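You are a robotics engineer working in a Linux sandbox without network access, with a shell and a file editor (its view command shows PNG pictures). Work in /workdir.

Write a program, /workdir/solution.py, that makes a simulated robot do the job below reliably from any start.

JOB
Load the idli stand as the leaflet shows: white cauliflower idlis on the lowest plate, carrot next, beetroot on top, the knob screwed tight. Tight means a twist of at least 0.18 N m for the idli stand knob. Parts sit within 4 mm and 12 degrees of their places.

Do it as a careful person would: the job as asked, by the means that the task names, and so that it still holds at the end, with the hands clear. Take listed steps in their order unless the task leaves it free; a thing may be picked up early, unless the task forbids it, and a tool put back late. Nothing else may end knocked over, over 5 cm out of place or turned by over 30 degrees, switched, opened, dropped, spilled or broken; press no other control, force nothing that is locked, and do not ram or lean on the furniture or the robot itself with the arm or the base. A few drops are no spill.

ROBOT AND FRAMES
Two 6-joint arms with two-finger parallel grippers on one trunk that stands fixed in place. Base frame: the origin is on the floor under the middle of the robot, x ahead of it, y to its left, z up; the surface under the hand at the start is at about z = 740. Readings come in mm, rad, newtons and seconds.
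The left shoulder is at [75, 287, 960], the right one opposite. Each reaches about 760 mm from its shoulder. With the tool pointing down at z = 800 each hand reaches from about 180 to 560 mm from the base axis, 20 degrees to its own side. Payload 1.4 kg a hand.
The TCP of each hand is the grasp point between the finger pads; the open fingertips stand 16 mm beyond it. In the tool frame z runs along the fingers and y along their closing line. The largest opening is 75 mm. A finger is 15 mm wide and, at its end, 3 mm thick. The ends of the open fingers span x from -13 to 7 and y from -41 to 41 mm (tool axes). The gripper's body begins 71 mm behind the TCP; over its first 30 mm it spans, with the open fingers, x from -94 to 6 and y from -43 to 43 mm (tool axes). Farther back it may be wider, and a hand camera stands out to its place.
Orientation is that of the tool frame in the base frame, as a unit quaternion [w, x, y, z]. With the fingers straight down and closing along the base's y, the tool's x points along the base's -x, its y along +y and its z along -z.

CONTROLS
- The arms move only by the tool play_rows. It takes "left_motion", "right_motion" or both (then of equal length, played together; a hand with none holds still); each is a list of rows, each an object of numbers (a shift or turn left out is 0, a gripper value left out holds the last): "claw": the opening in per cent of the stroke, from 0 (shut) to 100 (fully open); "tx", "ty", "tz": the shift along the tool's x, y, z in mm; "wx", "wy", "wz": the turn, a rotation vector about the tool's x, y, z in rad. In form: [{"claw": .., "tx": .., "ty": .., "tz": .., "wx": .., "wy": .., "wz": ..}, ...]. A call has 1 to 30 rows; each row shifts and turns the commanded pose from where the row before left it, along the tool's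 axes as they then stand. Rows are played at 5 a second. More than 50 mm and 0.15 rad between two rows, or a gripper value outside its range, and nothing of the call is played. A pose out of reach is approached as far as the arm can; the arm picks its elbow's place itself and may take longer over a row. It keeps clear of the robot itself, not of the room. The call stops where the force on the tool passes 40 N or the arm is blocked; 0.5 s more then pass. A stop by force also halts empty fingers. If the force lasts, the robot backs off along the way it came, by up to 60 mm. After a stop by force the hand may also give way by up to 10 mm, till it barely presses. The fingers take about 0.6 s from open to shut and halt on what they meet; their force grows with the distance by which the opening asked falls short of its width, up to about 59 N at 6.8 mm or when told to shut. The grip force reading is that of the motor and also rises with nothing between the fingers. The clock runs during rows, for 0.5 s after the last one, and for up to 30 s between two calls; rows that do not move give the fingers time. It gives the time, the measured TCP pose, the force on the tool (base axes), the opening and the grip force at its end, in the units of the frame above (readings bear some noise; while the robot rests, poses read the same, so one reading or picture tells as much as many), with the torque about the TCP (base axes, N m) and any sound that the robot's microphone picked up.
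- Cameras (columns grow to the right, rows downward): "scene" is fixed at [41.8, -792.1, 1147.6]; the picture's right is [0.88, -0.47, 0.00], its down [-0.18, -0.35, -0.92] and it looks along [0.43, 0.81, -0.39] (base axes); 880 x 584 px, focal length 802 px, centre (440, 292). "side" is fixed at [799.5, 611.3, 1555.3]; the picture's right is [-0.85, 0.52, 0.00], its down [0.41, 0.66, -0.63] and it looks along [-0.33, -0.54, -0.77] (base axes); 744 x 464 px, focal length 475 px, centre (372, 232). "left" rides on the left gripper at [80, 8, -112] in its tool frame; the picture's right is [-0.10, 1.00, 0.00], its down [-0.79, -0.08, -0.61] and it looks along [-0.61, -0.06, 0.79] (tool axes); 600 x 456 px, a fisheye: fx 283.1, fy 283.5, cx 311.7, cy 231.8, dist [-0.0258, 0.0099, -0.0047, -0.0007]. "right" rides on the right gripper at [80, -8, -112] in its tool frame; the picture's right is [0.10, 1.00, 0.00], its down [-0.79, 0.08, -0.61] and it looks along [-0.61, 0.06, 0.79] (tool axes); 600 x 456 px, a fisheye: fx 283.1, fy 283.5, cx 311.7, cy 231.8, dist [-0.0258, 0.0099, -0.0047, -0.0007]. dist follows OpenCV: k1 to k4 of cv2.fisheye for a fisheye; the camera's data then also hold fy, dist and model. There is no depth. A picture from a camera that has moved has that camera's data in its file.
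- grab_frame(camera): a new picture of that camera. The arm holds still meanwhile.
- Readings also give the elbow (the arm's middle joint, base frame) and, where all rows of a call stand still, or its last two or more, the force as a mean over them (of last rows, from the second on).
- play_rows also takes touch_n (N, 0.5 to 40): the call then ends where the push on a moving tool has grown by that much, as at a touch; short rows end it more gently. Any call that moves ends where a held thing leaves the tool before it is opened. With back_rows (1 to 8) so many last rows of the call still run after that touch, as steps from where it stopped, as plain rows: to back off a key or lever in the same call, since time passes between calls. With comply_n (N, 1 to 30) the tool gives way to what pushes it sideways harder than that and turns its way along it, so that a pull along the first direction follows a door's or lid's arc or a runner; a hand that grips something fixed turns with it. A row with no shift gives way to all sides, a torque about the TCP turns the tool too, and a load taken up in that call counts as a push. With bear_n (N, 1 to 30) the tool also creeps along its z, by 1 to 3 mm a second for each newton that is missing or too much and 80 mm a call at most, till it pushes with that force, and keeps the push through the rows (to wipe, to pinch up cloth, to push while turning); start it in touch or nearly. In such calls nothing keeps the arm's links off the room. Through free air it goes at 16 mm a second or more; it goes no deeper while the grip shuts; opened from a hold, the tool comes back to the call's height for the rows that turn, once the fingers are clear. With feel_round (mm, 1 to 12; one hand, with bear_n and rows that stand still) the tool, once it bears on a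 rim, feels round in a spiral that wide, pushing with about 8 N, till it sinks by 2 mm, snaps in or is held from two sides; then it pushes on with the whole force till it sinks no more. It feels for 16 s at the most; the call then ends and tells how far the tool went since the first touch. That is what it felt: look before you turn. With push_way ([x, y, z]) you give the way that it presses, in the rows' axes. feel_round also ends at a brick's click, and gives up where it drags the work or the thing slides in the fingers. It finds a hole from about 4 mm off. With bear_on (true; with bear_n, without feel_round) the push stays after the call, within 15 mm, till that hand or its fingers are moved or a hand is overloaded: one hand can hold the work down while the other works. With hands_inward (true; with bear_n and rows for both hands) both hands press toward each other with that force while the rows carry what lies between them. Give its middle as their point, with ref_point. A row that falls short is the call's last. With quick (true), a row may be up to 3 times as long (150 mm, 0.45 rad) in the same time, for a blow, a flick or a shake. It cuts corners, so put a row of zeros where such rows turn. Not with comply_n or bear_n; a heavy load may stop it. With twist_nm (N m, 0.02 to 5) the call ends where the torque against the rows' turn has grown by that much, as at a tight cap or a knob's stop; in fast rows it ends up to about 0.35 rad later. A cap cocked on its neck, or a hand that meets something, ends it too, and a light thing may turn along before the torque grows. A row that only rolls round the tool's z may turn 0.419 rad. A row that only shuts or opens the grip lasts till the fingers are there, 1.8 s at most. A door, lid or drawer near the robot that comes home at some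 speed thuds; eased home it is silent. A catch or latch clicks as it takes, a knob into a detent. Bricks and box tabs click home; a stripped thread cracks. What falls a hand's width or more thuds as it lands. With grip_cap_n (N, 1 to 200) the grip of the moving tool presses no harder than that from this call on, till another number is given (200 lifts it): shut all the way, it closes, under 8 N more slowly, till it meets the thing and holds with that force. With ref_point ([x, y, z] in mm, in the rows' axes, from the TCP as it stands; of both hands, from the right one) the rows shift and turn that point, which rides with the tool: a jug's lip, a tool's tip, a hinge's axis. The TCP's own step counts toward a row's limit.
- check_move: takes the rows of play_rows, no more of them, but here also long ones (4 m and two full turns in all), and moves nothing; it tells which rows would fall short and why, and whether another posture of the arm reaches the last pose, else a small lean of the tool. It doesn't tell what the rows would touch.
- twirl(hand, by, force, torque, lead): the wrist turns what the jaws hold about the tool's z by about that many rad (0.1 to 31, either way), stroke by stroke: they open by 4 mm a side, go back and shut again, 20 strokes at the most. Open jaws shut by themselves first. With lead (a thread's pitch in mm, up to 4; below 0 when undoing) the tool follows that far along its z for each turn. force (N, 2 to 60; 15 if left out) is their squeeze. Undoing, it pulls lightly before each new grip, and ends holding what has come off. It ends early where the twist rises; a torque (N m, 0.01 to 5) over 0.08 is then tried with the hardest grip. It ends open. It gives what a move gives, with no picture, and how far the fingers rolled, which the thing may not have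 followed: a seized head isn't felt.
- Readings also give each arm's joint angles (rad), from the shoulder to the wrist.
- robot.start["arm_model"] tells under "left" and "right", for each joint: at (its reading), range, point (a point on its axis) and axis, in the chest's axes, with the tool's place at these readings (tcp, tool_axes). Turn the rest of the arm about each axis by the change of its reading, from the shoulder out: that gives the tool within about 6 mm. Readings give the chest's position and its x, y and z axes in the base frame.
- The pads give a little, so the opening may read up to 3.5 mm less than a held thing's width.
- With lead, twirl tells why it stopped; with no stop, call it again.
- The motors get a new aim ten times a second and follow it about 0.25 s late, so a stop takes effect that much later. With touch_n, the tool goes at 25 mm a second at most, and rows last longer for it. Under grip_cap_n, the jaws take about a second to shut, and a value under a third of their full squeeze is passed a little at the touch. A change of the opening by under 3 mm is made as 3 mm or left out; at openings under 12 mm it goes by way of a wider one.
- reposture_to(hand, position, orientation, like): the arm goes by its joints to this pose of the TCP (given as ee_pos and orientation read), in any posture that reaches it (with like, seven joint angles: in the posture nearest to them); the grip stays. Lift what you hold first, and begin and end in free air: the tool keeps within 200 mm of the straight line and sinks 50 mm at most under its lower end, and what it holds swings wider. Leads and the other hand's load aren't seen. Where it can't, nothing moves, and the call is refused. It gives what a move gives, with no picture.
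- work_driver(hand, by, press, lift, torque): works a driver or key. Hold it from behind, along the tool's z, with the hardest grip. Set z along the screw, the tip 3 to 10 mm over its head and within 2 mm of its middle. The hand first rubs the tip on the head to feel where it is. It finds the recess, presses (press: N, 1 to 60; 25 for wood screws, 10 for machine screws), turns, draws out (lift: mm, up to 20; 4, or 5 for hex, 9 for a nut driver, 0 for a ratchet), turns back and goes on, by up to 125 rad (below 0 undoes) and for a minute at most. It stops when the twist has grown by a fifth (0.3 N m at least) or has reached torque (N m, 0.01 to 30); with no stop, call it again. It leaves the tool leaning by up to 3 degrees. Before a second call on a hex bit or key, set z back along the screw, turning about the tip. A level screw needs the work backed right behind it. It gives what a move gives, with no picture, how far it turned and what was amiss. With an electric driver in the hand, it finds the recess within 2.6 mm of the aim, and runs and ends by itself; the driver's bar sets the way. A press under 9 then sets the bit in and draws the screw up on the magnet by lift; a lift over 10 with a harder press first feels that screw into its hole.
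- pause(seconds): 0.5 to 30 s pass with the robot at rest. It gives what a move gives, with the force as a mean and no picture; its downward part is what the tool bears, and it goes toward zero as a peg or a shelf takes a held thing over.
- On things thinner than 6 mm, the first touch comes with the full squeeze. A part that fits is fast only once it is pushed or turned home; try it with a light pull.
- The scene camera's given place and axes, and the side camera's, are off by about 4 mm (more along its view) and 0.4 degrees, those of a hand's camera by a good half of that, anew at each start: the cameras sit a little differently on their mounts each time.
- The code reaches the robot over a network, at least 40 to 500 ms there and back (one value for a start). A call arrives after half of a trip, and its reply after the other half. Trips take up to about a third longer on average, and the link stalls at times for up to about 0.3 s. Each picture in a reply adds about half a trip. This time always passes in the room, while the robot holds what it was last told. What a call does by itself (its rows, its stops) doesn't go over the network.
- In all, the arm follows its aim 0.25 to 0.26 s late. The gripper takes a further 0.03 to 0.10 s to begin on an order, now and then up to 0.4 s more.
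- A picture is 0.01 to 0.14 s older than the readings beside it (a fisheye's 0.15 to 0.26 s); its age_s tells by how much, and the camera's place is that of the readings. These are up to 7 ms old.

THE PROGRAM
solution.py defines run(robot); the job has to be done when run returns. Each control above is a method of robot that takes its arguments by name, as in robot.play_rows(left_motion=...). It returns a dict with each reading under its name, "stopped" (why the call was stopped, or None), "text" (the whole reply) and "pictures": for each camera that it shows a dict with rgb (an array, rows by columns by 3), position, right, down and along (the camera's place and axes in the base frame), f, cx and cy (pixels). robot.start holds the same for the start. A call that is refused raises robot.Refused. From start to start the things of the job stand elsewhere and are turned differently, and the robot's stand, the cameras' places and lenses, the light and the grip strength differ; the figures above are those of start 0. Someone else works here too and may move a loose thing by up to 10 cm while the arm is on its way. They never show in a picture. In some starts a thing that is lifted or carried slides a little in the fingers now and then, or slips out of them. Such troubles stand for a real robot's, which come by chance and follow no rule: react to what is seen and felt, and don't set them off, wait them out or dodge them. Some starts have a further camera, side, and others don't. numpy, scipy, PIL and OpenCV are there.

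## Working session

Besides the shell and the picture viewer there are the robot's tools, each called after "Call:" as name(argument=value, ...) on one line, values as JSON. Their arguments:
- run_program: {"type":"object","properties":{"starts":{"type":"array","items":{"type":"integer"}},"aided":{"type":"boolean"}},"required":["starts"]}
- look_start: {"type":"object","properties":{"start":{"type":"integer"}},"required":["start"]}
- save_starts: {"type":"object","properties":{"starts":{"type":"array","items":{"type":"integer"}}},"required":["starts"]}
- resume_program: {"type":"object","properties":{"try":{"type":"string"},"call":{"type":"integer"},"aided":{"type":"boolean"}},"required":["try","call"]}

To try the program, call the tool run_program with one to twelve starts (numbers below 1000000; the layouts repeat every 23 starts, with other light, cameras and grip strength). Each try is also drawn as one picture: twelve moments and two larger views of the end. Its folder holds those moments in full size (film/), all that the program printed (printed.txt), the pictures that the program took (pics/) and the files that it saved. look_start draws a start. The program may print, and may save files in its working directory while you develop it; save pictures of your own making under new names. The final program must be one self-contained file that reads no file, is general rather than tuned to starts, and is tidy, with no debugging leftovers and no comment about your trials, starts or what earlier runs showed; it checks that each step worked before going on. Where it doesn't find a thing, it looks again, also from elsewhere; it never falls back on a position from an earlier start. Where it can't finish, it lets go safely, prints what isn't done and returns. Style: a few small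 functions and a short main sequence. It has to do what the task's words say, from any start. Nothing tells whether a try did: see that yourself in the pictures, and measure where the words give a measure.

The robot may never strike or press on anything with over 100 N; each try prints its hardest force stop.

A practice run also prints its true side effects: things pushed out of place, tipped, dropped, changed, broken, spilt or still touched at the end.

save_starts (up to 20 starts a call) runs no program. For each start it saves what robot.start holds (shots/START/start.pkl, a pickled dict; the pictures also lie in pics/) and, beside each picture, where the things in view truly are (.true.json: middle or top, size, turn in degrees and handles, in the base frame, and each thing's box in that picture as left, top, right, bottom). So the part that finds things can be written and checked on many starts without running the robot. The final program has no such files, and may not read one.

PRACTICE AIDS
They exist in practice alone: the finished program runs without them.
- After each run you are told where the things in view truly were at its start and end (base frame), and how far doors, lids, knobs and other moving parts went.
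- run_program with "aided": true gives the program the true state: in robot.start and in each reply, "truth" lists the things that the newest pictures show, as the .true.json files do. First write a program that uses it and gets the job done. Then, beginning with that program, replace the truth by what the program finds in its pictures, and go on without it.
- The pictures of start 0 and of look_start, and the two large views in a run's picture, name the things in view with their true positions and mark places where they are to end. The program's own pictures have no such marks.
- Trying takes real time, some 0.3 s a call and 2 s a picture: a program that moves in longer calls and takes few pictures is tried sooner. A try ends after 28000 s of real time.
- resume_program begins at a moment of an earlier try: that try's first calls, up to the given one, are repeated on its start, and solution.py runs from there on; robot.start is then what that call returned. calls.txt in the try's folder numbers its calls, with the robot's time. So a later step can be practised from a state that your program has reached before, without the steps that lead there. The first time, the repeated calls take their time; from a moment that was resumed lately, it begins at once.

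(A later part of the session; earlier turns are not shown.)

```bash
cd /workdir && cat src/f_plan.py src/f_seek.py src/g_hold.py
```

```text
# ---------------------------------------------------------------- keeping clear

PARKED = np.array([280, 420, 980.0])  # the left hand's place of rest
SHELF = 165.0, 900.0  # front and top of what the arms stand on


def hand_balls(gap):
    """Balls (x, y, z, radius) that cover the hand, in the tool's axes from the pads."""
    def row(a, b, n):
        return np.linspace(a, b, n)
    finger = np.concatenate([row([7, 0, 16, 0], [7, 0, -58, 0], 12), row([7, 3, 16, 0], [7, 7, -5, 0], 3),
                             row([7, 7, -5, 0], [7, 29, -50, 0], 5), row([-5, 0, 16, 0], [-45, 0, -35, 0], 8),
                             row([-5, 3, 16, 0], [-45, 20, -35, 0], 6), row([-55, 10, -50, 9], [-85, 12, -58, 9], 4)])
    finger[:, 1] += gap / 2
    rails = [[x, y, -68, 10] for x in np.linspace(-84, -3, 8) for y in np.linspace(-33, 33, 7)]
    motor = [*row([-44, 0, -100, 31], [-44, 0, -190, 33], 6), [-82, 0, -95, 16]]
    camera = [*row([-10, 0, -122, 7], [70, 0, -122, 9], 10), [86, 0, -121, 21]]
    return np.concatenate([finger, finger * [1, -1, 1, 1], rails, motor, camera]) - [*PAD, 0]


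def obstacles(arm, but=None):
    """Upright cylinders (x, y, radius, top, bottom) around the other arm and the things in the map."""
    world, other, found = arm.world, -arm.side, []
    for t in {*world.things, world.stand} - {but, None}:
        if t.kind == 'plate':
            found += [[*t.c[:2], 81, t.c[2] - 7], [*t.c[:2], 12, t.c[2] + 14]]
        else:
            found.append([*t.c[:2], SHAPES[t.kind][0], t.c[2] + TOPS[t.kind] - SHAPES[t.kind][1]])
        if t.kind == 'foot' or t is world.stand:
            found += [[*t.c[:2], 6.5, ROD_TOP], [*t.c[:2], 17 if world.seat > ROD_TOP else 12, world.seat]]
    found += [[*world.cup(i)[:2], 27, world.cup(i)[2] + 11] for i in world.filled]
    return np.array([[*shoulder(other)[:2], 80, 1300, 0], [PARKED[0], PARKED[1] * other, 110, 1300, PARKED[2] - 40],
                     *([*cylinder, 0] for cylinder in found)])


def clearance(arm, q, balls, cylinders):
    """How near the hand, its load and the forearm come to the table, the things and what lies beyond them."""
    p, R = arm.pose(q)
    read, _, joints = forward(arm.side, q)
    outward = rot(2, -arm.side * q[0]) @ rot(1, q[1:4].sum()) @ [-1, 0, 0]  # where the wrist's motor stands out
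    links = np.r_[joints[3] + np.outer([0, 40, 72], outward), np.linspace(joints[2], joints[1], 5)] + p - R @ PAD - read
    c, radius = np.r_[p + balls[:, :3] @ R.T, links], np.r_[balls[:, 3], np.full(len(links), 44)]
    beside = np.hypot(c[:, :1] - cylinders[:, 0], c[:, 1:2] - cylinders[:, 1]) - cylinders[:, 2]
    above = np.maximum(c[:, 2:] - cylinders[:, 3], cylinders[:, 4] - c[:, 2:])
    things = np.where((beside > 0) & (above > 0), np.hypot(beside, above), np.maximum(beside, above)).min(1)
    shelf = np.maximum(c[:, 0] - SHELF[0], c[:, 2] - SHELF[1])
    beyond = (arm.world.extent - c @ OUTWARD.T).min(1) + 0.4 * (c[:, 2] - TABLE)
    table = c[:, 2] - TABLE + 12 * (radius == 0)  # the fingers and the load may come right down to it
    return (np.min([things, shelf, beyond, table], 0) - radius).min()


def awkwardness(arm, points, R, balls, cylinders):
    """A cost of having the pads at these points: infinite where the arm cannot or would touch something."""
    qs = [arm.solve(point, R) for point in points]
    slack = min(map(leeway, qs))
    if slack < 0.06:
        return np.inf
    clear = min(clearance(arm, q, balls, cylinders) for q in qs)
    return np.inf if clear < 2 else 0.3 / min(slack, 0.4) + 20 / min(clear, 25) + 0.3 * max(map(arm.overreach, qs))


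def within_reach(arm, p, R):
    """Readings for the pose, or for the nearest one toward the arm's comfortable range."""
    outward = (p - shoulder(arm.side)) * [1, 1, 0]
    outward *= 1 - 330 / np.linalg.norm(outward)
    qs = [arm.solve(p - share * outward, R) for share in np.linspace(0, 1, 11)]
    return limited(next((q for q in qs if leeway(q) > -0.15 and q[2] > LOW[2]), qs[-1]))


def climb(arm, p, R, height, step=45.0):
    """Readings from p straight up to the height, as well as the arm can."""
    heights = np.linspace(p[2], height, int((height - p[2]) / step) + 2)[1:] if height > p[2] + 8 else []
    return [within_reach(arm, np.r_[p[:2], z], R) for z in heights]


def travel(arm, p, R):
    """Go to a pose by the lowest way that keeps clear of everything."""
    goal, cylinders, balls = arm.solve(p, R), obstacles(arm), hand_balls(arm.gap)
    if leeway(goal) < 0:
        raise Trouble('a place is out of reach')
    if arm.held:
        balls = np.r_[balls, np.pad(arm.held.hull(), ((0, 0), (0, 1)))]
    ends = [(arm.pose(q)[0], clearance(arm, q, balls, cylinders) - 3) for q in (arm.q, goal)]

    def is_clear(q, margin):
        needed = min(clear + 0.1 * np.linalg.norm(arm.pose(q)[0] - end) for end, clear in ends)
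        return clearance(arm, q, balls, cylinders) > min(needed, margin)
    for margin, height in product((25, 8, 3), (0, 850, 900, 965, 1000, 1050)):
        way = [arm.q, *climb(arm, *arm.pose(), height), *climb(arm, p, R, height)[::-1], goal]
        steps = np.concatenate([np.linspace(a, b, int(abs(b - a).max() / 0.04) + 2)[1:] for a, b in zip(way, way[1:])])
        if all(is_clear(q, margin) for q in steps):
            dev.log('  travel', arm.name, p, 'margin', margin, 'height', height, 'ends', [e[1] for e in ends])  #dev
            return arm.follow(way[1:], 35 if arm.held else 45)
    raise Trouble('there is no clear way for the hand')


def park(arms, but=None):
    """Take the arms out of the way."""
    for arm in arms:
        place = PARKED * [1, arm.side, 1]
        if arm is not but and np.linalg.norm(arm.pose()[0] - place) > 30:
            travel(arm, place, tool(np.pi, -0.15))
            arm.jump(arm.q)


# ---------------------------------------------------------------- finding the parts

# Places of the left hand from which the table is looked over: x, y, z, heading and lean in degrees.
OUTLOOKS = [(350, 40, 970, 170, -12), (350, 120, 965, -115, 12), (400, 250, 950, -100, 20), (380, 300, 970, 180, -10),
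            (470, 110, 965, 165, -25), (490, 330, 930, 180, -20), (330, 340, 890, 100, 20), (300, 380, 890, -100, 20)]
FAR_OUTLOOKS = [(530, 400, 900, 180, -25), (480, 450, 900, 120, 0), (550, 250, 940, 180, -30), (520, 300, 900, -120, 0),
                (540, 100, 960, 130, -20), (400, 480, 900, 180, 0), (260, 160, 960, 100, 0)]


def look_from(arm, outlook):
    """Take a picture from one of the outlooks, mirrored for the right hand, if the hand gets there."""
    x, y, z, heading, lean = outlook
    q = within_reach(arm, np.array([x, y * arm.side, z], float), tool(heading * arm.side * DEG, lean * DEG))
    if clearance(arm, q, hand_balls(arm.gap), obstacles(arm)) > 15:
        with suppress(Trouble):
            travel(arm, *arm.pose(q))
        arm.look()


def nearest_outlooks(arm):
    return sorted(OUTLOOKS + FAR_OUTLOOKS, key=partial(apart, arm.pose()[0] * [1, arm.side, 1]))


def shows(arm, thing):
    """Whether a thing shows where the map has it, from here or from elsewhere."""
    arm.look()
    for outlook in nearest_outlooks(arm)[:3]:
        if not thing.in_view and thing in arm.world.things:
            look_from(arm, outlook)
    return thing.in_view


def survey(arms):
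    """Look the table over with both hands, which also shows the errors of their readings."""
    for arm in arms:
        arm.jump(arm.solve(PARKED * [1, arm.side, 1], tool(np.pi, -0.15)))
    for arm in arms:
        park(arms, arm)
        for outlook in OUTLOOKS:
            look_from(arm, outlook)


def search(arms):
    """Look from place after place, beginning where a hand is, until no part is missing."""
    world = arms[0].world
    for arm in sorted(arms, key=lambda a: -apart(a.pose()[0], PARKED * [1, a.side, 1])):
        for outlook in nearest_outlooks(arm):
            if not world.missing():
                return
            dev.log(' missing', dict(world.missing()))  #dev
            park(arms, arm)
            look_from(arm, outlook)
            if any(t.sightings == 1 and t.in_view and t.name in world.missing() for t in world.things):
                look_from(arm, np.add(outlook, (-15, 15, 10, 0, 0)))


# ---------------------------------------------------------------- taking and setting down

# How each kind is handled: height of the pads, height of the approach above that, opening to come with,
# least and greatest width when held, squeeze (N), weight (N).
Handling = namedtuple('Handling', 'height hover opening least most squeeze weight')
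HANDLING = {'spacer': Handling(751.5, 55, 40, 19, 23.5, 200, 0.3), 'plate': Handling(764.5, 55, 42, 19, 23.5, 200, 1.5),
            'idli': Handling(759.5, 55, 64, 45, 55, 4, 0.3), 'knob': Handling(764, 55, 50, 29, 36, 200, 0.3),
            'foot': Handling(865, 70, 40, 6, 8.6, 200, 4.4)}
HANDLING.update({'fallen spacer': HANDLING['spacer'], 'fallen knob': HANDLING['knob']._replace(height=757.5)})
HEADINGS = np.arange(36) * 10 * DEG
RIGHTING = 69 * DEG  # the swing of the hand that stands a fallen part up
# end: the heading at the goal; swing: how the lean changes on the way there; way: which goal
Grip = namedtuple('Grip', 'arm heading lean end swing way cost')


class Load:
    """What a hand holds: its middle c, from the pads, and its axes, both in the tool's axes."""

    def __init__(self, grip, thing):
        p, R = grip.arm.pose()
        R, yaw = R @ rot(1, grip.swing), thing.yaw_after(grip.heading, grip.heading)
        self.name, self.kind = (FALLEN[thing.kind],) * 2 if grip.swing else (thing.name, thing.kind)
        self.width, self.origin = grip.arm.gap, thing.c
        self.c, self.axes = (thing.c - p) @ R * [1, 0, 1], R.T @ rot(2, yaw)

    def hull(self):
        """Points around the load."""
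        radius, height, _ = SHAPES[self.kind]
        rims = [(radius + 3) * ring(16) + UP * (z - height) for z in (TABLE, min(TOPS[self.kind], height + 14))]
        return self.c + np.concatenate(rims) @ self.axes.T

    def pose_for(self, c, yaw):
        """The hand's pose that has the load level at c."""
        R = rot(2, yaw) @ self.axes.T
        return c - R @ self.c, R

    def measure(self, view, p, R):
        """See how a spacer or a plate now sits in the fingers of a hand at this pose."""
        c, axes = p + R @ self.c, R @ self.axes
        if self.kind == 'spacer':
            shift, score = view.locate([c + radius * ring(40) @ axes.T for radius in (11.1, 6.9)], 6)
            dev.log('   held', shift @ R, score)  #dev
            self.c = self.c + (score > 0.55) * shift @ R * [1, 0, 1]
        elif self.kind == 'plate':
            ahead, across = np.cross(R[:, 1], UP), R[:, 1]
            guesses = grid([8, 10, 0.3, 0.3], (9, 7, 13, 15)) @ block_diag([ahead, UP], [across, UP])
            if plate := view.plate(c, axes, guesses, np.array([3, 3, 3, 0.05, 0.05, 0.05])):
                dev.log('   held', (plate.c - c) @ R, turn_of(plate.axes @ axes.T) @ R / DEG)  #dev
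                self.c, self.axes = (plate.c - p) @ R, R.T @ plate.axes


def grip_points(thing, c):
    """Where the pads hold the thing when its middle is at c, and where they hover above that."""
    how = HANDLING[thing.kind]
    p = c + UP * (how.height - SHAPES[thing.kind][1])
    return p, p + how.hover * UP


def costs(arm, thing, points, lean, headings=HEADINGS):
    """The awkwardness of having the pads at these points with the thing, for each heading."""
    balls, cylinders = hand_balls(HANDLING[thing.kind].opening), obstacles(arm, thing)
    return np.array([awkwardness(arm, points, tool(heading, lean), balls, cylinders) for heading in headings])


def choose_grip(arms, thing, ways, leans, yaw=None, swing=0):
    """The easiest grip to bring a thing's middle through the points of one of the ways, or None.

    There the thing is to have the yaw, if one is given, but for turns that make no difference."""
    start, end = np.meshgrid(HEADINGS, HEADINGS, indexing='ij')
    penalty = 0.1 * abs(wrap(start - end)) + sum(10 * (QUARTER / 2 - abs(wrap(start - h, QUARTER))) for h in thing.failed_headings)
    if yaw is not None:
        penalty[abs(wrap(thing.yaw_after(start, end) - yaw, np.pi if thing.kind in FALLEN else QUARTER)) > 5.01 * DEG] = np.inf
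    if thing.kind in FALLEN:  # take it across its axis; a knob has to swing head up
        period = 2 * np.pi if swing and thing.kind == 'fallen knob' else np.pi
        penalty[abs(wrap(start - thing.yaw - np.pi * (swing < 0), period)) > 5.01 * DEG] = np.inf
    best, least = None, np.inf
    for (rank, lean), arm in product(enumerate(np.array(leans) * DEG), arms):
        taking = penalty + 0.3 * rank + costs(arm, thing, grip_points(thing, thing.c), lean)[:, None]
        for way, goals in enumerate(ways):
            if taking.min() + 1.5 < least:
                total = taking + costs(arm, thing, [grip_points(thing, c)[0] for c in goals], lean + swing)
                if total.min() < least:
                    least = total.min()
                    best = Grip(arm, start.flat[total.argmin()], lean, end.flat[total.argmin()], swing, way, least)
    dev.log(' grip', thing.name, thing.c, best and (best.arm.name, np.array(best[1:5]) / DEG, best.way), least)  #dev
    return best


def hover(arms, thing, grip):
    """Look at a thing from just above where it is to be taken, and follow it if it lies a little elsewhere."""
    arm = grip.arm
    park(arms, arm)
    arm.grip(HANDLING[thing.kind].opening)
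    for _ in range(3):
        was = thing.c
        travel(arm, grip_points(thing, was)[1], tool(grip.heading, grip.lean))
        arm.look()
        there = thing in arm.world.things if thing.kind in FALLEN else thing.in_view  # these show only from above
        if not there or (thing.kind == 'plate' and thing.yaw is None):
            thing.doubt(grip.heading)
            raise Trouble(f'the {thing.kind} does not show where it was')
        if apart(thing.c, was) < 8:
            return
        if np.isinf(costs(arm, thing, grip_points(thing, thing.c), grip.lean, [grip.heading])[0]):
            break
    raise Trouble(f'the {thing.kind} is not where it was')


def take(thing, grip):
    """Go down on a thing, grip it and lift it."""
    arm, how, R = grip.arm, HANDLING[thing.kind], tool(grip.heading, grip.lean)
    p, above = grip_points(thing, thing.c)
    arm.line(p, R)
    if arm.pose()[0][2] > p[2] + 9:
        thing.doubt(grip.heading)
        raise Trouble(f'something keeps the hand from the {thing.kind}')
    arm.settle(p, R, 1.5)
    arm.grip(0, grip_cap_n=how.squeeze)
    dev.log(' gripped', thing.name, arm.gap, arm.pose()[0] - p)  #dev
    if not how.least <= arm.gap <= how.most:
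        thing.doubt(grip.heading)
        arm.world.loosen(thing, 3)
        raise Trouble(f'the fingers did not close squarely on the {thing.kind}')
    arm.held, arm.weight = Load(grip, thing), how.weight
    arm.world.forget(thing)
    arm.line(above, R)
    arm.look()


def let_go(arm):
    """Take the strain off the arm, open the fingers and draw back."""
    arm.held, arm.weight = None, 0.0
    arm.follow([arm.q])
    arm.grip(max(arm.gap + 11, 40))
    with suppress(Trouble):
        rise(arm)


def rise(arm):
    """Go straight up from the table or the stand, and off the rod if the hand is at it."""
    world, (p, R) = arm.world, arm.pose()
    top = min(p[2] + 50, ROD_TOP + 25)
    if any(apart(t.c, p) < 25 for t in [world.stand, *world.loose('foot')] if t):
        top = max(ROD_TOP, world.seat) + (45 if arm.held else 25)
    arm.follow([arm.q, *climb(arm, p, R, top, 25)], 38)


def set_down(arm, place, yaw):
    """Put the load on the table; returns it as a thing in the map."""
    load, world = arm.held, arm.world
    c = np.r_[place[:2], SHAPES[load.kind][1]]
    travel(arm, *load.pose_for(c + 55 * UP, yaw))
    arm.look()
    if any(apart(t.c, c) < SHAPES[t.kind][0] + SHAPES[load.kind][0] for t in world.loose(*PARTS, *FALLEN)):
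        raise Trouble(f'something lies where the {load.kind} was to go')
    p, R = load.pose_for(c, yaw)
    arm.line(p + 12 * UP, R)
    arm.line(p + UP, R)
    dev.log(' set down', load.name, arm.pose()[0] - p, turn_of(arm.pose()[1] @ R.T) / DEG)  #dev
    p, R = arm.pose()
    thing = world.add(load.name, np.r_[(p + R @ load.c)[:2], c[2]], (4, 4, 0.5))
    thing.sightings = 1
    let_go(arm)
    if not shows(arm, thing):
        raise Trouble(f'the {load.kind} is not where it was put')
    return thing


# ---------------------------------------------------------------- room on the table

def short(value, least):
    return np.maximum(least - value, 0)


def cheapest(cost):
    return CELLS[np.unravel_index(cost.argmin(), cost.shape)]


def upright_reach(arm):
    """How far from its shoulder the arm can turn the upright hand over the rod."""
    def slack(r):
        return leeway(arm.solve(shoulder(arm.side) * [1, 1, 0] + [0.7 * r, -0.7 * r * arm.side, ROD_TOP + 25], tool(np.pi - arm.side * np.pi / 4)))
    return next((r for r in range(420, 300, -5) if slack(r) > 0.1), 300)


def knob_reach(arm):
    return sum(arm.reach(t.c) for t in arm.world.loose('knob', 'fallen knob'))


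def knob_arm(arms):
    """The arm that can turn the knob on the stand; where both can, the one nearer to the knob."""
    return min(arms, key=lambda arm: (short(upright_reach(arm) + 5, arm.reach(arm.world.site)), knob_reach(arm)))


def choose_site(arms):
    """A place for the stand that both hands reach well, and the one that is to turn the knob upright."""
    world, reach = arms[0].world, [distances(shoulder(arm.side)) for arm in arms]
    cost = np.min([3 * short(upright_reach(arm), r) + 0.3 * knob_reach(arm) for arm, r in zip(arms, reach)], 0)
    cost += short(460, np.max(reach, 0)) + short(CELLS[..., 0], 310)
    cost += np.where(world.room() < 66, np.inf, short(world.room(), 76))
    for t in world.loose('plate', *COLOURS):
        cost += 0.3 * short(distances(t.c), 185) + np.where(distances(t.c) < 71 + SHAPES[t.kind][0], np.inf, 0)
    for t in world.loose('spacer', 'knob'):
        cost += 8 * (distances(t.c) < 140)
    if not np.isfinite(cost.min()):
        raise Trouble('there is no room for the stand')
    return cheapest(cost)


def free_places(world, kind, near, users):
    """Places for a part, the best first: with room around, off the stand's site and well within a user's reach."""
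    radius, height, _ = SHAPES[kind]
    reach = np.min([distances(shoulder(arm.side)) for arm in users], 0)
    others = [distances(t.c) - SHAPES[t.kind][0] for t in world.things if apart(t.c, near) > 5]
    room, away = np.min([world.room(), *others], 0) - radius, distances(world.site) - radius
    inside = (world.extent - CELLS @ OUTWARD.T).min(-1) - radius
    cost = 4 * short(room, 34) + 3 * short(away, 155) + 2 * short(440, reach) + short(reach, 250)
    cost += short(CELLS[..., 0], 280) + 3 * short(inside, 90) + 0.05 * distances(near)
    cost[(room < 12) | (away < 90) | (inside < 25)] = np.inf
    places = []
    while len(places) < 8 and np.isfinite(cost.min()):
        places.append(np.r_[cheapest(cost)[:2], height])
        cost[distances(places[-1]) < 70] = np.inf
    return places


def takers(arms, name):
    """The arms that can bring such a part to the stand."""
    return [knob_arm(arms)] if FALLEN.get(name, name) == 'knob' else arms


def shift(arms, thing):
    """Move a part to a free place within good reach of the hand that needs it; a far one first comes nearer.

    A plate is turned on the way. A fallen part is stood up, or else laid crosswise, from where that can be done."""
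    nearest, leans = min(arms, key=lambda arm: arm.reach(thing.c)), (0, -15, -30, -40, -48, -55)
    users = [nearest] if nearest.reach(thing.c) > 560 else takers(arms, thing.name)
    plans = [(leans, None if thing.yaw is None else thing.yaw + QUARTER / 2), (leans,)]
    if thing.kind in FALLEN:
        plans = [((25, 18, 33), None, -RIGHTING), ((-37, -45, -30), None, RIGHTING), (leans, QUARTER)]
    for limit, plan, c in product((11, np.inf), plans, free_places(thing.world, thing.kind, thing.c, users)):
        grip = choose_grip(arms, thing, [[c, c + 55 * UP]], *plan)
        if grip and grip.cost < limit:
            hover(arms, thing, grip)
            take(thing, grip)
            return set_down(grip.arm, c, thing.yaw_after(grip.heading, grip.end))
    raise Trouble(f'the {thing.kind} cannot be moved')


def put_away(arm):
    """Put the load back where it came from, or else on a free place."""
    world, load = arm.world, arm.held
    balls, cylinders = np.r_[hand_balls(arm.gap), np.pad(load.hull(), ((0, 0), (0, 1)))], obstacles(arm)
    rise(arm)
    for c in [load.origin, *free_places(world, load.kind, load.origin, [arm])]:
        poses = [load.pose_for(np.r_[c[:2], SHAPES[load.kind][1]], yaw) for yaw in HEADINGS]
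        cost = [awkwardness(arm, [p, p + 55 * UP], R, balls, cylinders) for p, R in poses]
        if np.isfinite(min(cost)):
            return set_down(arm, c, HEADINGS[np.argmin(cost)])
    raise Trouble(f'there is no place to put the {load.kind}')


def clear_site(arms):
    """Move the small parts off the stand's site."""
    world = arms[0].world
    for thing in world.loose('spacer', 'knob', *FALLEN):
        if thing in world.things and apart(thing.c, world.site) < 135:
            shift(arms, thing)


def fetch(arms, name, ways, leans, yaw=None):
    """Take a part so that it can go one of the ways; returns the grip and the part's yaw there.

    Of the idlis the farthest goes first, while most cups are free. A part that lies awkwardly is moved."""
    world = arms[0].world
    for _ in range(6):
        things = world.loose(name)
        if name in COLOURS:
            things.sort(key=lambda t: -min(arm.reach(t.c) for arm in arms))
        for thing in things:
            if grip := choose_grip(takers(arms, name), thing, ways, leans, None if thing.yaw is None else yaw):
                hover(arms, thing, grip)
                end = thing.yaw_after(grip.heading, grip.end)
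                askew = 0 if yaw is None else wrap(yaw - end, QUARTER)
                if abs(askew) > 8 * DEG:
                    break
                take(thing, grip)
                return grip, end + askew
        else:
            things += world.loose('fallen ' + name)
            if not things:
                raise Trouble(f'there is no {name} to be seen')
            shift(arms, things[0])
    raise Trouble(f'no {name} can be brought to the stand')
```

```bash
cd /workdir && cat src/h_job.py; cat tmp/edit.py; cat dev/build.py; cat dev/dev.py
```

```text
# ---------------------------------------------------------------- the steps

def place_stand(arms, name):
    """Carry the stand to where both hands reach it. Gripping its square rod tells how that is turned."""
    world = arms[0].world
    if world.site is None:
        world.site = choose_site(arms)
    dev.log('site', world.site, [(apart(world.site, shoulder(a.side)), upright_reach(a)) for a in arms])  #dev
    clear_site(arms)
    if not world.loose(name):
        raise Trouble('the stand is not to be seen')
    stand = world.loose(name)[0]
    c = np.r_[world.site[:2], stand.c[2]]
    grip = choose_grip(arms, stand, [[c, c + 70 * UP]], (-35, -45, -55, -25), bearing(c, shoulder(-1)))
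    if not grip:
        raise Trouble('the stand is out of reach')
    hover(arms, stand, grip)
    take(stand, grip)
    world.stand = set_down(grip.arm, c, grip.end)
    world.stand.yaw = grip.end


def on_rod(world, kind, z):
    """The middle of a part on the rod's line whose underside is at z."""
    return np.r_[world.stand.c[:2], z + SHAPES[kind][1] - TABLE]


def lower(arm, z, yaw, aside=0):
    """Move the load along the rod until its underside is at z; tells how far above that it stays."""
    p, R = arm.held.pose_for(on_rod(arm.world, arm.held.kind, z) + aside, yaw)
    arm.line(p, R)
    dev.log(' lower', z, arm.pose()[0] - p, arm.gap)  #dev
    return arm.pose()[0][2] - p[2]


def approach(arm, c, yaw):
    """Carry the load to c over the stand, and see that the stand is still there."""
    stand, was, pose = arm.world.stand, arm.world.stand.c, arm.held.pose_for(c, yaw)
    travel(arm, *pose)
    arm.look()
    if not stand.in_view and arm.held.kind != 'plate':  # a plate in the hand always hides it
        if not shows(arm, stand):
            raise Trouble('the stand does not show where it was')
        travel(arm, *pose)
        arm.look()
    if apart(stand.c, was) > 20:
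        raise Trouble('the stand is not where it was')


def find_stud(arm, yaw, depth):
    """Set the load's hole on the stud, trying around if need be, until it goes deeper by depth than beside it."""
    world, load, rests = arm.world, arm.held, [13]
    approach(arm, on_rod(world, load.kind, ROD_TOP + 22), yaw)
    for aside in np.r_[np.zeros((2, 3)), 2.5 * ring(6), np.zeros((1, 3)), 5 * ring(8)]:
        lower(arm, ROD_TOP + 7, yaw, aside)
        arm.look()
        arm.settle(*load.pose_for(on_rod(world, load.kind, ROD_TOP + 7) + aside, yaw), 0.7, 2.5)
        rests.append(lower(arm, ROD_TOP - 13, yaw, aside))
        if rests[-1] < max(np.median(rests[:-1]), 13) - depth:
            return
        world.loosen(world.stand, 0.5)
    raise Trouble(f'the {load.kind} does not go onto the rod')


def slide_down(arm, z, yaw):
    """Turn the load until it passes from the stud onto the square of the rod, and lower it to z."""
    for wiggle in np.array([0, 8, -8, 20, -20, 35, -35]) * DEG:
        if lower(arm, max(ROD_TOP - 32, z), yaw + wiggle) < 6:
            return lower(arm, z, yaw + wiggle)
        lower(arm, ROD_TOP - 10, yaw + wiggle)
    raise Trouble(f'the {arm.held.kind} does not pass onto the square of the rod')


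def thread_on(arms, name, yaw=None):
    """Put a spacer or a plate over the rod and lower it onto the stack; returns the arm and where it let go."""
    world = arms[0].world
    lowest = max(world.seat, 790 - (HANDLING[name].height - TABLE))  # any lower, the rod meets the hand's camera
    way = [on_rod(world, name, z) for z in (ROD_TOP + 22, lowest)]
    grip, yaw = fetch(arms, name, [way], (20, 25, 15, 5, -10, -25), yaw)
    find_stud(grip.arm, yaw, 7)
    try:
        slide_down(grip.arm, lowest, yaw)
    except Trouble:
        if grip.arm.held:  # what slips here runs down the rod by itself
            raise
    place = grip.arm.pose()[0]
    let_go(grip.arm)
    world.loosen(world.stand, 1.5)
    return grip.arm, place


def add_spacer(arms, name):
    """Thread a spacer on, and see that the rod stands where it was let go."""
    world, (arm, place) = arms[0].world, thread_on(arms, name)
    if not shows(arm, world.stand) or apart(world.stand.c, place) > 10:
        raise Trouble('the spacer is not on the rod')
    dev.log(' spacer off', world.stand.c - place)  #dev
    world.seat += STACKED[name]


def add_plate(arms, name):
    """Thread a plate on and see that it lies on the stack; from then on it stands for the stand."""
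    world = arms[0].world
    clear_site(arms)
    arm, _ = thread_on(arms, name, world.stand.yaw)
    c = on_rod(world, name, world.seat)
    plate = world.add(name, c, (2, 2, 3))
    plate.yaw = world.stand.yaw
    if not shows(arm, plate):
        world.forget(plate)
        raise Trouble('the plate does not show on the stack')
    world.forget(world.stand)
    world.stand, world.filled, world.seat = plate, [], world.seat + STACKED[name]
    dev.log(' plate at', plate.c, plate.yaw / DEG % 90)  #dev
    if abs(plate.c[2] - c[2]) > 6:
        raise Stuck('a plate does not lie at its height')


def off_cup(arm, name, cup):
    """How far an idli lies from the middle of its cup, judged by the plate's holes in the same picture."""
    world, view = arm.world, arm.look()
    c, plate = world.cup(cup), view.level_plate(world.stand.c, 3)
    if plate:
        c = min(plate.c + CUPS @ plate.axes.T, key=partial(apart, c))
    shift, score = view.locate([view.outline('idli', c)], 12)
    dev.log(' in cup', shift, score, bool(plate), view.colour(c + shift + 8 * UP))  #dev
    if view.colour(c + shift + 8 * UP) not in (name, None) and score < 0.5:
        raise Trouble('the idli did not stay in its cup')
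    return shift * (score > 0.5)


def serve(arms, name):
    """Put an idli into an empty cup of the top plate, and set it right if it does not sit in the middle."""
    world = arms[0].world
    empty = [cup for cup in range(4) if cup not in world.filled]
    ways = [[c + 3 * UP, c + 35 * UP, np.r_[c[:2], ROD_TOP + 20]] for c in map(world.cup, empty)]
    grip, yaw = fetch(arms, name, ways, (0, -10, 10, -20, -30, -40))
    arm, cup, origin = grip.arm, empty[grip.way], grip.arm.held.origin
    for limit in (3, 3, 3.5, 4, np.inf):
        approach(arm, world.cup(cup) + 35 * UP, yaw)
        p, R = arm.held.pose_for(world.cup(cup), yaw)
        arm.line(p + 5 * UP, R)
        arm.settle(p + 3 * UP, R)
        let_go(arm)
        shift = off_cup(arm, name, cup)
        if np.linalg.norm(shift) < limit:
            return world.filled.append(cup)
        arm.grip(HANDLING['idli'].opening)
        take(world.add(name, world.cup(cup) + shift + UP), grip._replace(heading=grip.end))
        arm.held.origin = origin


def over_knob(arm):
    """Where the pads hold the knob on the stud, and the heading from which they can give it half a turn."""
    c = arm.world.stand.c
    return np.r_[c[:2], KNOB_HEIGHT], bearing(c, shoulder(arm.side)) + QUARTER


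def wind(arm, start, end, press):
    """Turn the upright hand about the rod from one heading to another while it presses down (N)."""
    arm.weight, p = -press, over_knob(arm)[0]
    headings = np.linspace(start, end, int(abs(end - start) / 0.125) + 2)[1:]
    arm.follow([arm.solve(p, tool(heading)) for heading in headings], 15 if press > 5 else 40)


def grip_knob(arm, heading):
    """Open the fingers, turn the hand back from the heading and grip the knob anew."""
    how, (p, first) = HANDLING['knob'], over_knob(arm)
    wind(arm, heading, heading, 0)
    arm.grip(how.opening)
    wind(arm, heading, first, 0)
    arm.settle(p, tool(first))
    arm.grip(0, grip_cap_n=how.squeeze)
    if not how.least <= arm.gap <= how.most:
        raise Trouble('the fingers did not close on the knob')


def start_knob(arms, name):
    """Set the knob on the stud and turn it until a light pull no longer lifts it."""
    world = arms[0].world
    arm = fetch(arms, name, [[on_rod(world, name, z) for z in (ROD_TOP + 22, world.seat)]], (0,))[0].arm
    first = over_knob(arm)[1]
    find_stud(arm, first, 4)
    for _ in range(4):
        wind(arm, first, first - np.pi, 3)
        arm.weight = 0.0
        if lower(arm, ROD_TOP + 6, first - np.pi) < -7:
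            world.seat += STACKED[name]
            return let_go(arm)
        grip_knob(arm, first - np.pi)
    raise Trouble('the knob does not take on its thread')


def tighten(arms, _):
    """Screw the knob down, half a turn to each grip. Once the stand turns along, press down to hold it."""
    world, arm = arms[0].world, knob_arm(arms)
    p, first = over_knob(arm)
    park(arms, arm)
    arm.grip(HANDLING['knob'].opening)
    travel(arm, p + 35 * UP, tool(first))
    arm.look()
    if not world.stand.in_view:
        raise Trouble('the stand does not show where it was')
    heading, press, idle = first, 2, [0.06]
    for _ in range(24):
        grip_knob(arm, heading)
        heading = first
        wind(arm, heading, heading, press)
        while heading > first - np.pi + 0.01:
            step, yaw = min((45 if press < 5 else 10) * DEG, heading - first + np.pi), world.stand.yaw
            wind(arm, heading, heading - step, press)
            world.loosen(world.stand, 0.5)
            arm.look()
            heading, twist, spun = heading - step, arm.twist - np.median(idle), yaw - world.stand.yaw
            dev.log(' wind', (heading - first) / DEG, 'press', press, 'twist', arm.twist, twist, 'spun', spun / DEG, arm.gap, arm.pose()[0] - over_knob(arm)[0])  #dev
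            if press > 5 and twist > (0.25 if press > 25 else 0.33):
                return let_go(arm)
            if abs(spun) > 4 * DEG or (press < 5 and twist > 0.2):
                press = 20 if press < 5 else 28
                wind(arm, heading, heading, press)
            elif press < 5:
                idle.append(arm.twist)
    raise Trouble('the knob does not come tight')


STEPS = {'foot': place_stand, 'spacer': add_spacer, 'plate': add_plate, **dict.fromkeys(COLOURS, serve),
         'knob': start_knob, 'tightening': tighten}


def free_hands(arms):
    """Put back what a hand still holds, and draw an empty hand back from its work."""
    for arm in arms:
        if arm.held:
            put_away(arm)
        elif arm.pose()[0][2] < ROD_TOP + 20:
            let_go(arm)
            arm.look()


def mind_stand(world):
    """A bare stand that has left its site has to go back there; a loaded one is used where it is."""
    if world.stand_lost:
        raise Trouble('the stand is not to be seen')
    if world.stand and world.stand.kind == 'plate':
        world.site = world.stand.c
    elif world.stand and apart(world.stand.c, world.site) > 20:
        world.stand, world.todo = None, ['foot', *world.todo]
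        raise Trouble('the stand has been moved')


def work(arms):
    """Do the leaflet's steps. After trouble, put things in order, look again and begin the step anew."""
    world, troubles, in_order = arms[0].world, Counter(), True
    while world.todo:
        step = world.todo[0]
        try:
            if not in_order:
                free_hands(arms)
                search(arms)
            mind_stand(world)
            STEPS[step](arms, step)
            world.todo, in_order = world.todo[1:], True
            dev.done(world)  #dev
        except Trouble as trouble:
            print(f'{step}: {trouble}')
            dev.log('TROUBLE', step, trouble); dev.truth()  #dev
            troubles[len(world.todo)] += 1
            if troubles[len(world.todo)] == 10:
                raise Stuck(f'the step "{step}" did not work') from trouble
            in_order = False
            if world.stand:
                world.stand.sightings = 0


def run(robot):
    robot = dev.Tape(robot)  #dev
    world = World()
    arms = [Arm(robot, name, world) for name in ('left', 'right')]
    try:
        survey(arms)
        dev.keep(arms); __import__('lay').lay(arms, globals())  #dev
        search(arms)
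        work(arms)
    except (Stuck, Trouble, robot.Refused) as trouble:
        print(f'Stopped: {trouble}. Not done: {", ".join(world.todo)}')
        dev.log('GIVEN UP', trouble)  #dev
    for tidy in (free_hands, park):
        with suppress(Trouble, robot.Refused):
            tidy(arms)
def sub(f,a,b):
    f='/workdir/src/'+f+'.py'; s=open(f).read(); assert s.count(a)==1,(f,a,s.count(a)); open(f,'w').write(s.replace(a,b))
def between(f,a,b,new):
    f='/workdir/src/'+f+'.py'; s=open(f).read(); i=s.index(a); j=s.index(b,i+1) if b else len(s); open(f,'w').write(s[:i]+new+s[j:])
import glob,re,sys
def build(): return ''.join(open(f).read() for f in sorted(glob.glob('/workdir/src/[a-z]_*.py')))
if __name__=='__main__':
    s=build(); d=s.replace('import cv2\n','import cv2\nimport dev\n',1); open('/workdir/dev/core.py','w').write(d)
    if sys.argv[1:2]==['dev']:
        if len(sys.argv)>2: d=d.replace('dev.Tape(robot)',f'dev.Tape(robot,"/workdir/runs/{sys.argv[2]}",{sys.argv[3]})')
        open('/workdir/solution.py','w').write("import os,sys; os.environ['OMP_NUM_THREADS']=os.environ['OPENBLAS_NUM_THREADS']='1'; sys.path.insert(0,'/workdir/dev')\n"+d)
    if sys.argv[1:2]==['final']:
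        open('/workdir/solution.py','w').write(''.join(l for l in s.splitlines(True) if not l.rstrip().endswith('#dev')))
import pickle,os,time,json,traceback,numpy as np,cv2
np.set_printoptions(precision=1,suppress=True,linewidth=220)
F=None; G=None; RB=None; SHOW=None
def fmt(a):
    if isinstance(a,(float,np.floating)): return '%.2f'%a
    if isinstance(a,(list,tuple)): return '['+' '.join(map(fmt,a))+']'
    return str(a)
def log(*a):
    s=f'{RB.n if RB else 0:4d} '+' '.join(map(fmt,a))
    if F: F.write(s+'\n'); F.flush()
    else: print(s)
def looked(arm,v):
    W=arm.world
    log('  look',W.looks,arm.name,arm.pose()[0],''.join(t.kind[0] if t.sightings>1 else t.kind[0].upper() for t,s in v.pairs),len(W.things),'local',W.x[arm.slot[6:12]]*1e3)
    if SHOW: SHOW(arm,v)
    if G:
        pickle.dump(dict(n=RB.n-1,arm=arm.name,t=v.t,R=v.R,gap=arm.gap,mount=arm.camera_on_hand(W.x[arm.slot]),hull=arm.held.hull() if arm.held else None,pose=arm.pose(),q=arm.q,e=W.x[:54],play=arm.play,weight=arm.weight,hand=arm.mount,raw=[(s.name,s.kind,(s.c-s.t)@s.R,s.R.T@s.cov@s.R,s.quality,s.seen) for s in getattr(v,'raw',[])],
            things=[(t.name,t.kind,t.c,t.last_seen==W.looks,t.sightings) for t in W.things],stand=W.stand and W.stand.c,yaw=W.stand and W.stand.yaw,site=W.site,extent=W.extent),G); G.flush()
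def draw(v,W):
    m=v.lens['rgb'].copy()
    for t in W.things:
        if np.hypot(*(t.c-v.t)[:2])>3*(v.t[2]-740): continue
        cv2.polylines(m,[np.int32(v.project(v.outline(t.kind,t.c))*16)],True,(255,0,0) if t.last_seen==W.looks else (0,0,255),1,cv2.LINE_AA,4)
    return m
def light(r):
    r=dict(r)
    if 'pictures' in r: r['pictures']={c:dict(p,rgb=cv2.imencode('.png',p['rgb'])[1]) for c,p in r['pictures'].items()}
    return r
def load(run,name='calls'):
    out=[]
    with open(run+'/'+name+'.pkl','rb') as f:
        while True:
            try: out.append(pickle.load(f))
            except EOFError: return out
class End(BaseException): pass
class Tape:
    """Logs the robot's calls; can first replay the calls of an earlier run."""
    def __init__(s,robot,replay=None,upto=10**9,write=True):
        global F,G,RB; RB=s
        s.robot,s.n,s.old,s.upto,s.f=robot,0,load(replay) if replay else [],upto,None
        s.Refused=robot.Refused if robot else type('Refused',(Exception,),{})
        if write: F=open('log.txt','w'); s.f=open('calls.pkl','wb'); G=open('looks.pkl','wb')
        s.start=s.next('start',{})
    def next(s,name,kw):
        if s.n<len(s.old) and s.n<=s.upto:
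            e=s.old[s.n]
            if e['name']!=name: raise End(f'replay diverged at {s.n}: {name} for {e["name"]}')
            r=dict(e['r'])
            if 'pictures' in r: r['pictures']={c:dict(p,rgb=cv2.imdecode(p['rgb'],1)) for c,p in r['pictures'].items()}
        elif s.robot is None: raise End('end of tape')
        else:
            r=s.robot.start if name=='start' else getattr(s.robot,name)(**kw)
            e=dict(name=name,kw=kw,r=light(r),dir=os.getcwd(),k=s.n)
        if s.f: pickle.dump(e,s.f); s.f.flush()
        if r.get('stopped'): log('STOPPED',r['stopped'])
        ex=[l for l in r.get('text','').split('\n') if l and not l.startswith(('left_','right_','chest','t:')) and 'joints allow' not in l]
        if ex and name not in('start','grab_frame'): log('TEXT',name,ex)
        if r.get('truth'): s.truth=r['truth']['things'] if isinstance(r['truth'],dict) else r['truth']
        s.t=r.get('t',s.__dict__.get('t',0)); s.n+=1; return r
    def __getattr__(s,name):
        if name.startswith('_') or name=='truth': raise AttributeError(name)
        return lambda **kw:s.next(name,kw)
def things(): return getattr(RB,'__dict__',{}).get('truth') or []
def truth():
    if things(): log('TRUE',[(t['name'].replace('small ','').replace('idli','').strip()[:5],np.array(t['centre']),int(t['yaw']),int(t['tilt'])) for t in things()])
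def done(W):
    log('DONE',len(W.todo),'left; t',RB.t)
def keep(arms):
    W=arms[0].world
    log('MAP',[(t.name,t.c[:2],t.sightings) for t in W.things],'missing',dict(W.missing()))
    if F: pickle.dump(dict(x=W.x,P=W.P,bare=W.bare,extent=W.extent,things=[(t.name,t.c,t.sightings) for t in W.things]),open('map.pkl','wb'))
```

```bash
cd /workdir && cat dev/fake.py dev/lay.py dev/show.py dev/lg.sh; cat tmp/reekf.py; cat tmp/c48.py; cat tmp/t_cup4.py; ls runs
```

```text
"""fake.py [-v] RUN...: plans the whole job on a saved map with a kinematic robot."""
import os; os.environ['OMP_NUM_THREADS']=os.environ['OPENBLAS_NUM_THREADS']='1'
import sys,pickle,time; sys.path.insert(0,'/workdir/dev')
import dev,core; from core import *
class Dummy:
    level_plate=lambda *a:None; locate=lambda *a:(np.zeros(3),1); colour=lambda *a:None; outline=lambda *a:None
class Fake:
    class Refused(Exception): pass
    def __init__(s,start):
        s.start=start; s.r={k:v for k,v in start.items() if k!='pictures'}; s.r['stopped']=None; s.cmd={}; s.n=0; s.rows=0; s.turns=0; s.worst=[]
    def put(s,name,p,R):
        arm=s.arms[name]; s.cmd[name]=p,R; q=np.delete(s.r[name+'_joint angles'],2); t=np.clip(inverse(arm.side,p,R),LOW,HIGH); t=t-arm.sag(t)*(arm.weight>0)
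        q=t+np.clip(q-t,-FRICTION,FRICTION) if arm.weight>=0 else np.clip(t-arm.sag(t),LOW,HIGH); s.r[name+'_joint angles']=np.insert(q,2,0); return q
    def reposture_to(s,hand,position,orientation):
        s.n+=1; s.put(hand,np.array(position),Rotation.from_quat(np.roll(orientation,-1)).as_matrix()); return s.r
    def play_rows(s,**kw):
        s.n+=1; name='left' if 'left_motion' in kw else 'right'; arm=s.arms[name]; W=arm.world
        for row in kw[name+'_motion']:
            p,R=s.cmd[name]; t=np.array([row[k] for k in('tx','ty','tz')]); w=np.array([row[k] for k in('wx','wy','wz')]); s.rows+=1
            assert np.linalg.norm(t)<50 and np.linalg.norm(w)<.15,(t,w)
            s.put(name,p+R@t,R@turn(w))
            if 'claw' in row:
                g=row['claw']*.75
                if g==0:
                    kind='knob' if W.todo[0]=='tightening' else min(W.things,key=lambda t:apart(t.c,arm.pose()[0])).kind
                    g=dict(knob=32,foot=8,idli=49,spacer=21,plate=21)[kind]; s.turns+=W.todo[0]=='tightening'
                s.r[name+'_finger_gap']=g
        s.r[name+'_wrist_torque']=[0,0,.5 if s.turns>2 else .05]
        return s.r
def play(run,verbose=False,seed=0):
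    M=pickle.load(open(run+'/map.pkl','rb')); e=pickle.load(open(run+'/calls.pkl','rb')); rng=np.random.default_rng(seed)
    robot=Fake(e['r']); dev.RB=robot; robot.t=0; L=[]
    dev.log=lambda *a:(L.append(a),verbose and a[0].strip() not in('settle','lower','wind','gripped','in cup') and print(robot.n,*map(dev.fmt,a)))
    W=World(); arms=[Arm(robot,n,W) for n in('left','right')]; robot.arms={a.name:a for a in arms}
    W.x[:54]=M['x'][:54]; W.bare=M['bare']
    for name,c,k in M['things']:
        t=W.add(name,c); t.sightings=k
        if k>1 and t.kind!='idli': W.bare[distances(c)<SHAPES[t.kind][0]+8]=2
        if k>2: W.extent=np.maximum(W.extent,OUTWARD@t.c+SHAPES[t.kind][0]+[25,90,90])
    def look(arm):
        W.looks+=1
        for t in W.things:
            t.last_seen=W.looks; t.sightings+=(t.sightings==1 and apart(t.c,arm.pose()[0])<30) or t.sightings==0
            if t.kind=='plate' and t.yaw is None and apart(t.c,arm.pose()[0])<50: t.yaw=rng.uniform(0,7)
        return Dummy()
    Arm.look=look
    if not hasattr(core,'lower0'): core.lower0=core.lower
    core.lower=lambda arm,z,*a:core.lower0(arm,z,*a)-12*(z==ROD_TOP+6)
    if not hasattr(core,'shift0'): core.shift0=core.shift
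    core.shift=lambda arms,t:(L.append(('shift',t.name)),core.shift0(arms,t))[1]
    for a in arms: a.jump(a.solve(PARKED*[1,a.side,1],tool(np.pi,-.15)))
    t0=time.time(); end='ok'
    if W.missing(): print('missing',dict(W.missing())); W.todo=[n for n in W.todo]; 
    try:
        def search(arms):
            arms[0].look()
            if W.todo[0] in W.missing() and not W.loose(W.todo[0]): raise Stuck('not in map')
        core.search=search; work(arms)
        park(arms)
    except (Stuck,Trouble) as x: end=f'FAIL {x} {len(W.todo)}'
    tr=[a for a in L if a[0]=='  travel']; gr=[a for a in L if a[0]==' grip']
    print(run.split('/')[-1],end,'site',W.site[:2],[int(apart(W.site,shoulder(a.side))) for a in arms],'calls',robot.n,'rows',robot.rows,'cpu',int(time.time()-t0),'shifts',[a[1] for a in L if a[0]=='shift'],
          'tight ways',sum(a[4]==8 for a in tr),'worst grips',[(a[1],round(float(a[4]),1)) for a in sorted([a for a in gr if a[3]],key=lambda a:-a[4])[:3]],'none',sum(not a[3] for a in gr),flush=True)
    return W,L
if __name__=='__main__':
    for r in sys.argv[1:]:
        if r!='-v': play('/workdir/runs/'+r,'-v' in sys.argv)
"""Lays the knob and two spacers on their sides, to try the recovery (starts 900-999 only)."""
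import os,types,dev,numpy as np
def lay(arms,G):
    try: n=int(os.getcwd().split('start')[-1])
    except ValueError: return
    if not 900<=n<1000: return
    g=types.SimpleNamespace(**G); world=arms[0].world; rng=np.random.default_rng(n); spots=[]; DEG,UP=g.DEG,g.UP
    for t in world.loose('knob')+world.loose('spacer')[:3]:
        try:
            grip=g.choose_grip(arms,t,[[t.c+55*UP]],(-45,-48))
            if not grip: continue
            arm=grip.arm; c=t.c.copy(); g.hover(arms,t,grip); g.take(t,grip); done=False
            for lean in (38,30,20):
                for h in rng.permutation(g.HEADINGS):
                    R=g.tool(h,lean*DEG); p=np.r_[c[:2],759 if t.kind=='knob' else 755]
                    if np.isfinite(g.awkwardness(arm,[p,p+55*UP],R,g.hand_balls(45),g.obstacles(arm))):
                        g.travel(arm,p+55*UP,R); arm.line(p+10*UP,R); arm.line(p,R); g.let_go(arm); done=True
                        dev.log('LAID',t.kind,p,h/DEG,lean-grip.lean/DEG); break
                if done: break
            if not done: g.let_go(arm)
            spots.append(c); b=world.add('knob',np.r_[c[:2],765]); b.sightings=3; b.fake=True
        except g.Trouble as e:
            dev.log('TROUBLE',e); g.free_hands(arms)
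    world.things=[t for t in world.things if not hasattr(t,'fake')]
    dev.log('SABOTAGED',spots); dev.truth()
"""show.py RUN n1 n2 a-b ...: the pictures of these calls with the map drawn in."""
import os; os.environ['OMP_NUM_THREADS']=os.environ['OPENBLAS_NUM_THREADS']='1'
import sys; sys.path.insert(0,'/workdir/dev')
import dev; from core import *; from sheet import sheet
_c={}
def data(run):
    if run not in _c: _c.clear(); _c[run]=dev.load(run),{l['n']:l for l in dev.load(run,'looks')}
    return _c[run]
def picture(run,n):
    L,K=data(run); e=L[n]; p=dict(e['r']['pictures'][e['kw']['camera']]); p['rgb']=cv2.imdecode(p['rgb'],1); return p
def view(run,n):
    L,K=data(run); l=K[n]; t,R=l['mount']
    v=View(picture(run,n),(t+PAD,R),l['gap'],None if l['hull'] is None else l['hull']+PAD); v.t,v.R=l['t'],l['R']; return v,l
def drawn(run,n):
    L,K=data(run)
    if n not in K: return picture(run,n)['rgb']
    v,l=view(run,n); m=v.lens['rgb'].copy()
    for name,kind,c,seen,k in l['things']:
        if apart(c,v.t)<3*(v.t[2]-740) and kind in SHAPES:
            P=v.project(v.outline(kind,c))
            for p in P[::2]: cv2.circle(m,tuple(np.int32(p*16)),10,(255,0,0) if seen else (0,0,255),-1,cv2.LINE_AA,4)
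    return m
def numbers(run,args):
    L,K=data(run); out=[]
    for a in args:
        a,b=map(int,(a.split('-')*2)[:2]); out+=[n for n in range(a,min(b+1,len(L))) if L[n]['name']=='grab_frame']
    return out
if __name__=='__main__':
    ims=[];lab=[];args=sys.argv[1:]
    while args:
        run='/workdir/runs/'+args.pop(0); ns=[]
        while args and '_' not in args[0]: ns.append(args.pop(0))
        for n in numbers(run,ns): ims.append(drawn(run,n)); lab.append(run.split('start')[1]+':'+str(n))
    cols=1 if len(ims)==1 else 2 if len(ims)<=4 else 3 if len(ims)<=9 else 4
    sheet(ims,'/workdir/tmp/a.png',cols,lab,(600,456) if cols<4 else (450,342))
#!/bin/bash
# lg.sh RUN a b [pattern to drop]
awk -v a=$2 -v b=$3 '$1>=a && $1<=b' /workdir/runs/$1/log.txt | grep -vE "${4:-settle|TRUE}" | sed 's/ local .*//' | cut -c1-${W:-190}
"""Feeds a run's pictures through the present filter."""
import os; os.environ['OMP_NUM_THREADS']=os.environ['OPENBLAS_NUM_THREADS']='1'
import sys; sys.path.insert(0,'/workdir/dev')
from show import *
run='/workdir/runs/'+sys.argv[1]; L,K=data(run); upto=int(sys.argv[2])
class R: start=L[0]['r']
W=World(); arms={s:Arm(R,s,W) for s in('left','right')}
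class N: n=0
dev.RB=N; out=[]; dev.log=lambda *a:a[0].strip() in('nudged','doubt arm') and print(N.n,*map(dev.fmt,a)); dev.looked=lambda *a:None
last=None
for n,l in K.items():
    if n>upto: break
    a=arms[l['arm']]; N.n=n; a.q,a.play,a.weight,a.gap=l['q'],l['play'],l['weight'],l['gap']
    if last is not None:   # things that were taken or put
        for t in list(W.things):
            if t.sightings>1 and not any(x[0]==t.name and apart(x[2],t.c)<40 for x in l['things']): W.forget(t)
    last=l
    R.grab_frame=staticmethod(lambda camera:{'pictures':{camera:picture(run,n)}})
    before=a.pose()[0]; a.look(); e=W.x[a.slot]
    if a.overreach(a.q)>0: print(n,l['arm'],'q2 %.2f over %.1f'%(a.q[2],a.overreach(a.q)),'jump',a.pose()[0]-before,'stray',e[STRAY]*10,'local',e[LOCAL]*1e3)
import sys; sys.path.insert(0,'/workdir/tmp')
from crop import *
ims=[];lab=[]
for n in (509,511,513,515,518,522,524,526,531,539,541,543,545,547,566,572,574,580,588,670,672):
    v,l=view('/workdir/runs/017_start48',n); c=np.array([336,-368.5,760.])
    u=v.project(c); k=4
    M=np.float32([[k,0,130-k*u[0]],[0,k,130-k*u[1]]]); m=cv2.warpAffine(v.lens['rgb'],M,(260,260),flags=cv2.INTER_CUBIC)
    for P,col in ((v.outline('knob',np.r_[c[:2],747]),(255,0,0)),(np.r_[c[:2],772]+9.6*ring(24),(0,0,255)),(np.r_[c[:2],772]+3.2*ring(10),(0,0,255))):
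        for p in (v.project(P)-u)*k+130: cv2.circle(m,tuple(np.int32(p*16)),14,col,-1,cv2.LINE_AA,4)
    ims.append(m); lab.append(str(n))
sheet(ims,'/workdir/tmp/a.png',7,lab,(260,260))
import sys,glob; sys.path.insert(0,'/workdir/dev')
from show import *
rows=[]
for run in sys.argv[1:]:
    L,K=data(run); cnt=0
    for n,l in K.items():
        tr=L[n]['r'].get('truth'); tr=tr['things'] if isinstance(tr,dict) else tr
        if not tr or l['stand'] is None or l['stand'][2]<770 or l['t'][2]<1000 or apart(l['t'],l['stand'])>90: continue
        if l['hull'] is not None and np.ptp(l['hull'][:,0])>60: continue
        P=[t for t in tr if 'plate' in t['name'] and abs(t['centre'][2]-l['stand'][2])<6 and t['tilt']<3]
        if not P or any('plate' in t['name'] and t['centre'][2]>l['stand'][2]+10 for t in tr) or l['stand'][2]>800: continue
        cnt+=1
        if cnt>12: break
        p=P[0]; cups=np.array(p['centre'])+CUPS@rot(2,p['yaw']*DEG).T
        v,_=view(run,n); plate=v.level_plate(l['stand'],3)
        if not plate: continue
        steel=np.median(v.at(v.rgb,v.project(plate.c+(DOTS*0+np.repeat(64*ring(4),6,0)+np.tile(2*ring(6),(4,1)))@plate.axes.T)),0)
        for c in plate.c+CUPS@plate.axes.T:
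            full=any('small' in t['name'] and np.linalg.norm(np.array(t['centre'])-c)<20 for t in tr)
            shift,score=v.locate([v.outline('idli',c)],12)
            rgb=v.inside(v.rgb,c+shift+8*UP,15); free=v.at(v.free,v.project(v.outline('idli',c))).mean()
            if rgb is None: continue
            px=v.at(v.grey,v.project(c+shift+8*UP+np.concatenate([r*ring(16) for r in (5,10,15,19)])))
            rows.append((full,free,score,rgb[2]/rgb[0],steel[2]/steel[0],rgb[1]/v.level,px.std()/px.mean(),np.linalg.norm(shift),n,int(run.split('start')[1])))
import pickle; pickle.dump(np.array(rows),open('tmp/cup4_%s.pkl'%sys.argv[1].split('/')[-1][:3],'wb'))
003_start0
004_start0
004_start1
004_start2
005_start0
006_start0
007_start0
007_start20
008_start0
008_start1
009_start0
010_start0
011_start0
012_start0
013_start0
013_start1
013_start10
013_start11
013_start2
013_start3
013_start4
013_start5
013_start6
013_start7
013_start8
013_start9
014_start12
014_start13
014_start14
014_start15
014_start16
014_start17
014_start18
014_start19
014_start20
014_start21
014_start22
014_start4
015_start12
015_start16
015_start19
016_start16
016_start18
016_start28
016_start30
016_start34
016_start38
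016_start4
016_start40
016_start43
016_start900
016_start907
016_start916
017_start16
017_start18
017_start46
017_start47
017_start48
017_start49
017_start52
017_start54
017_start55
017_start56
017_start58
017_start59
```

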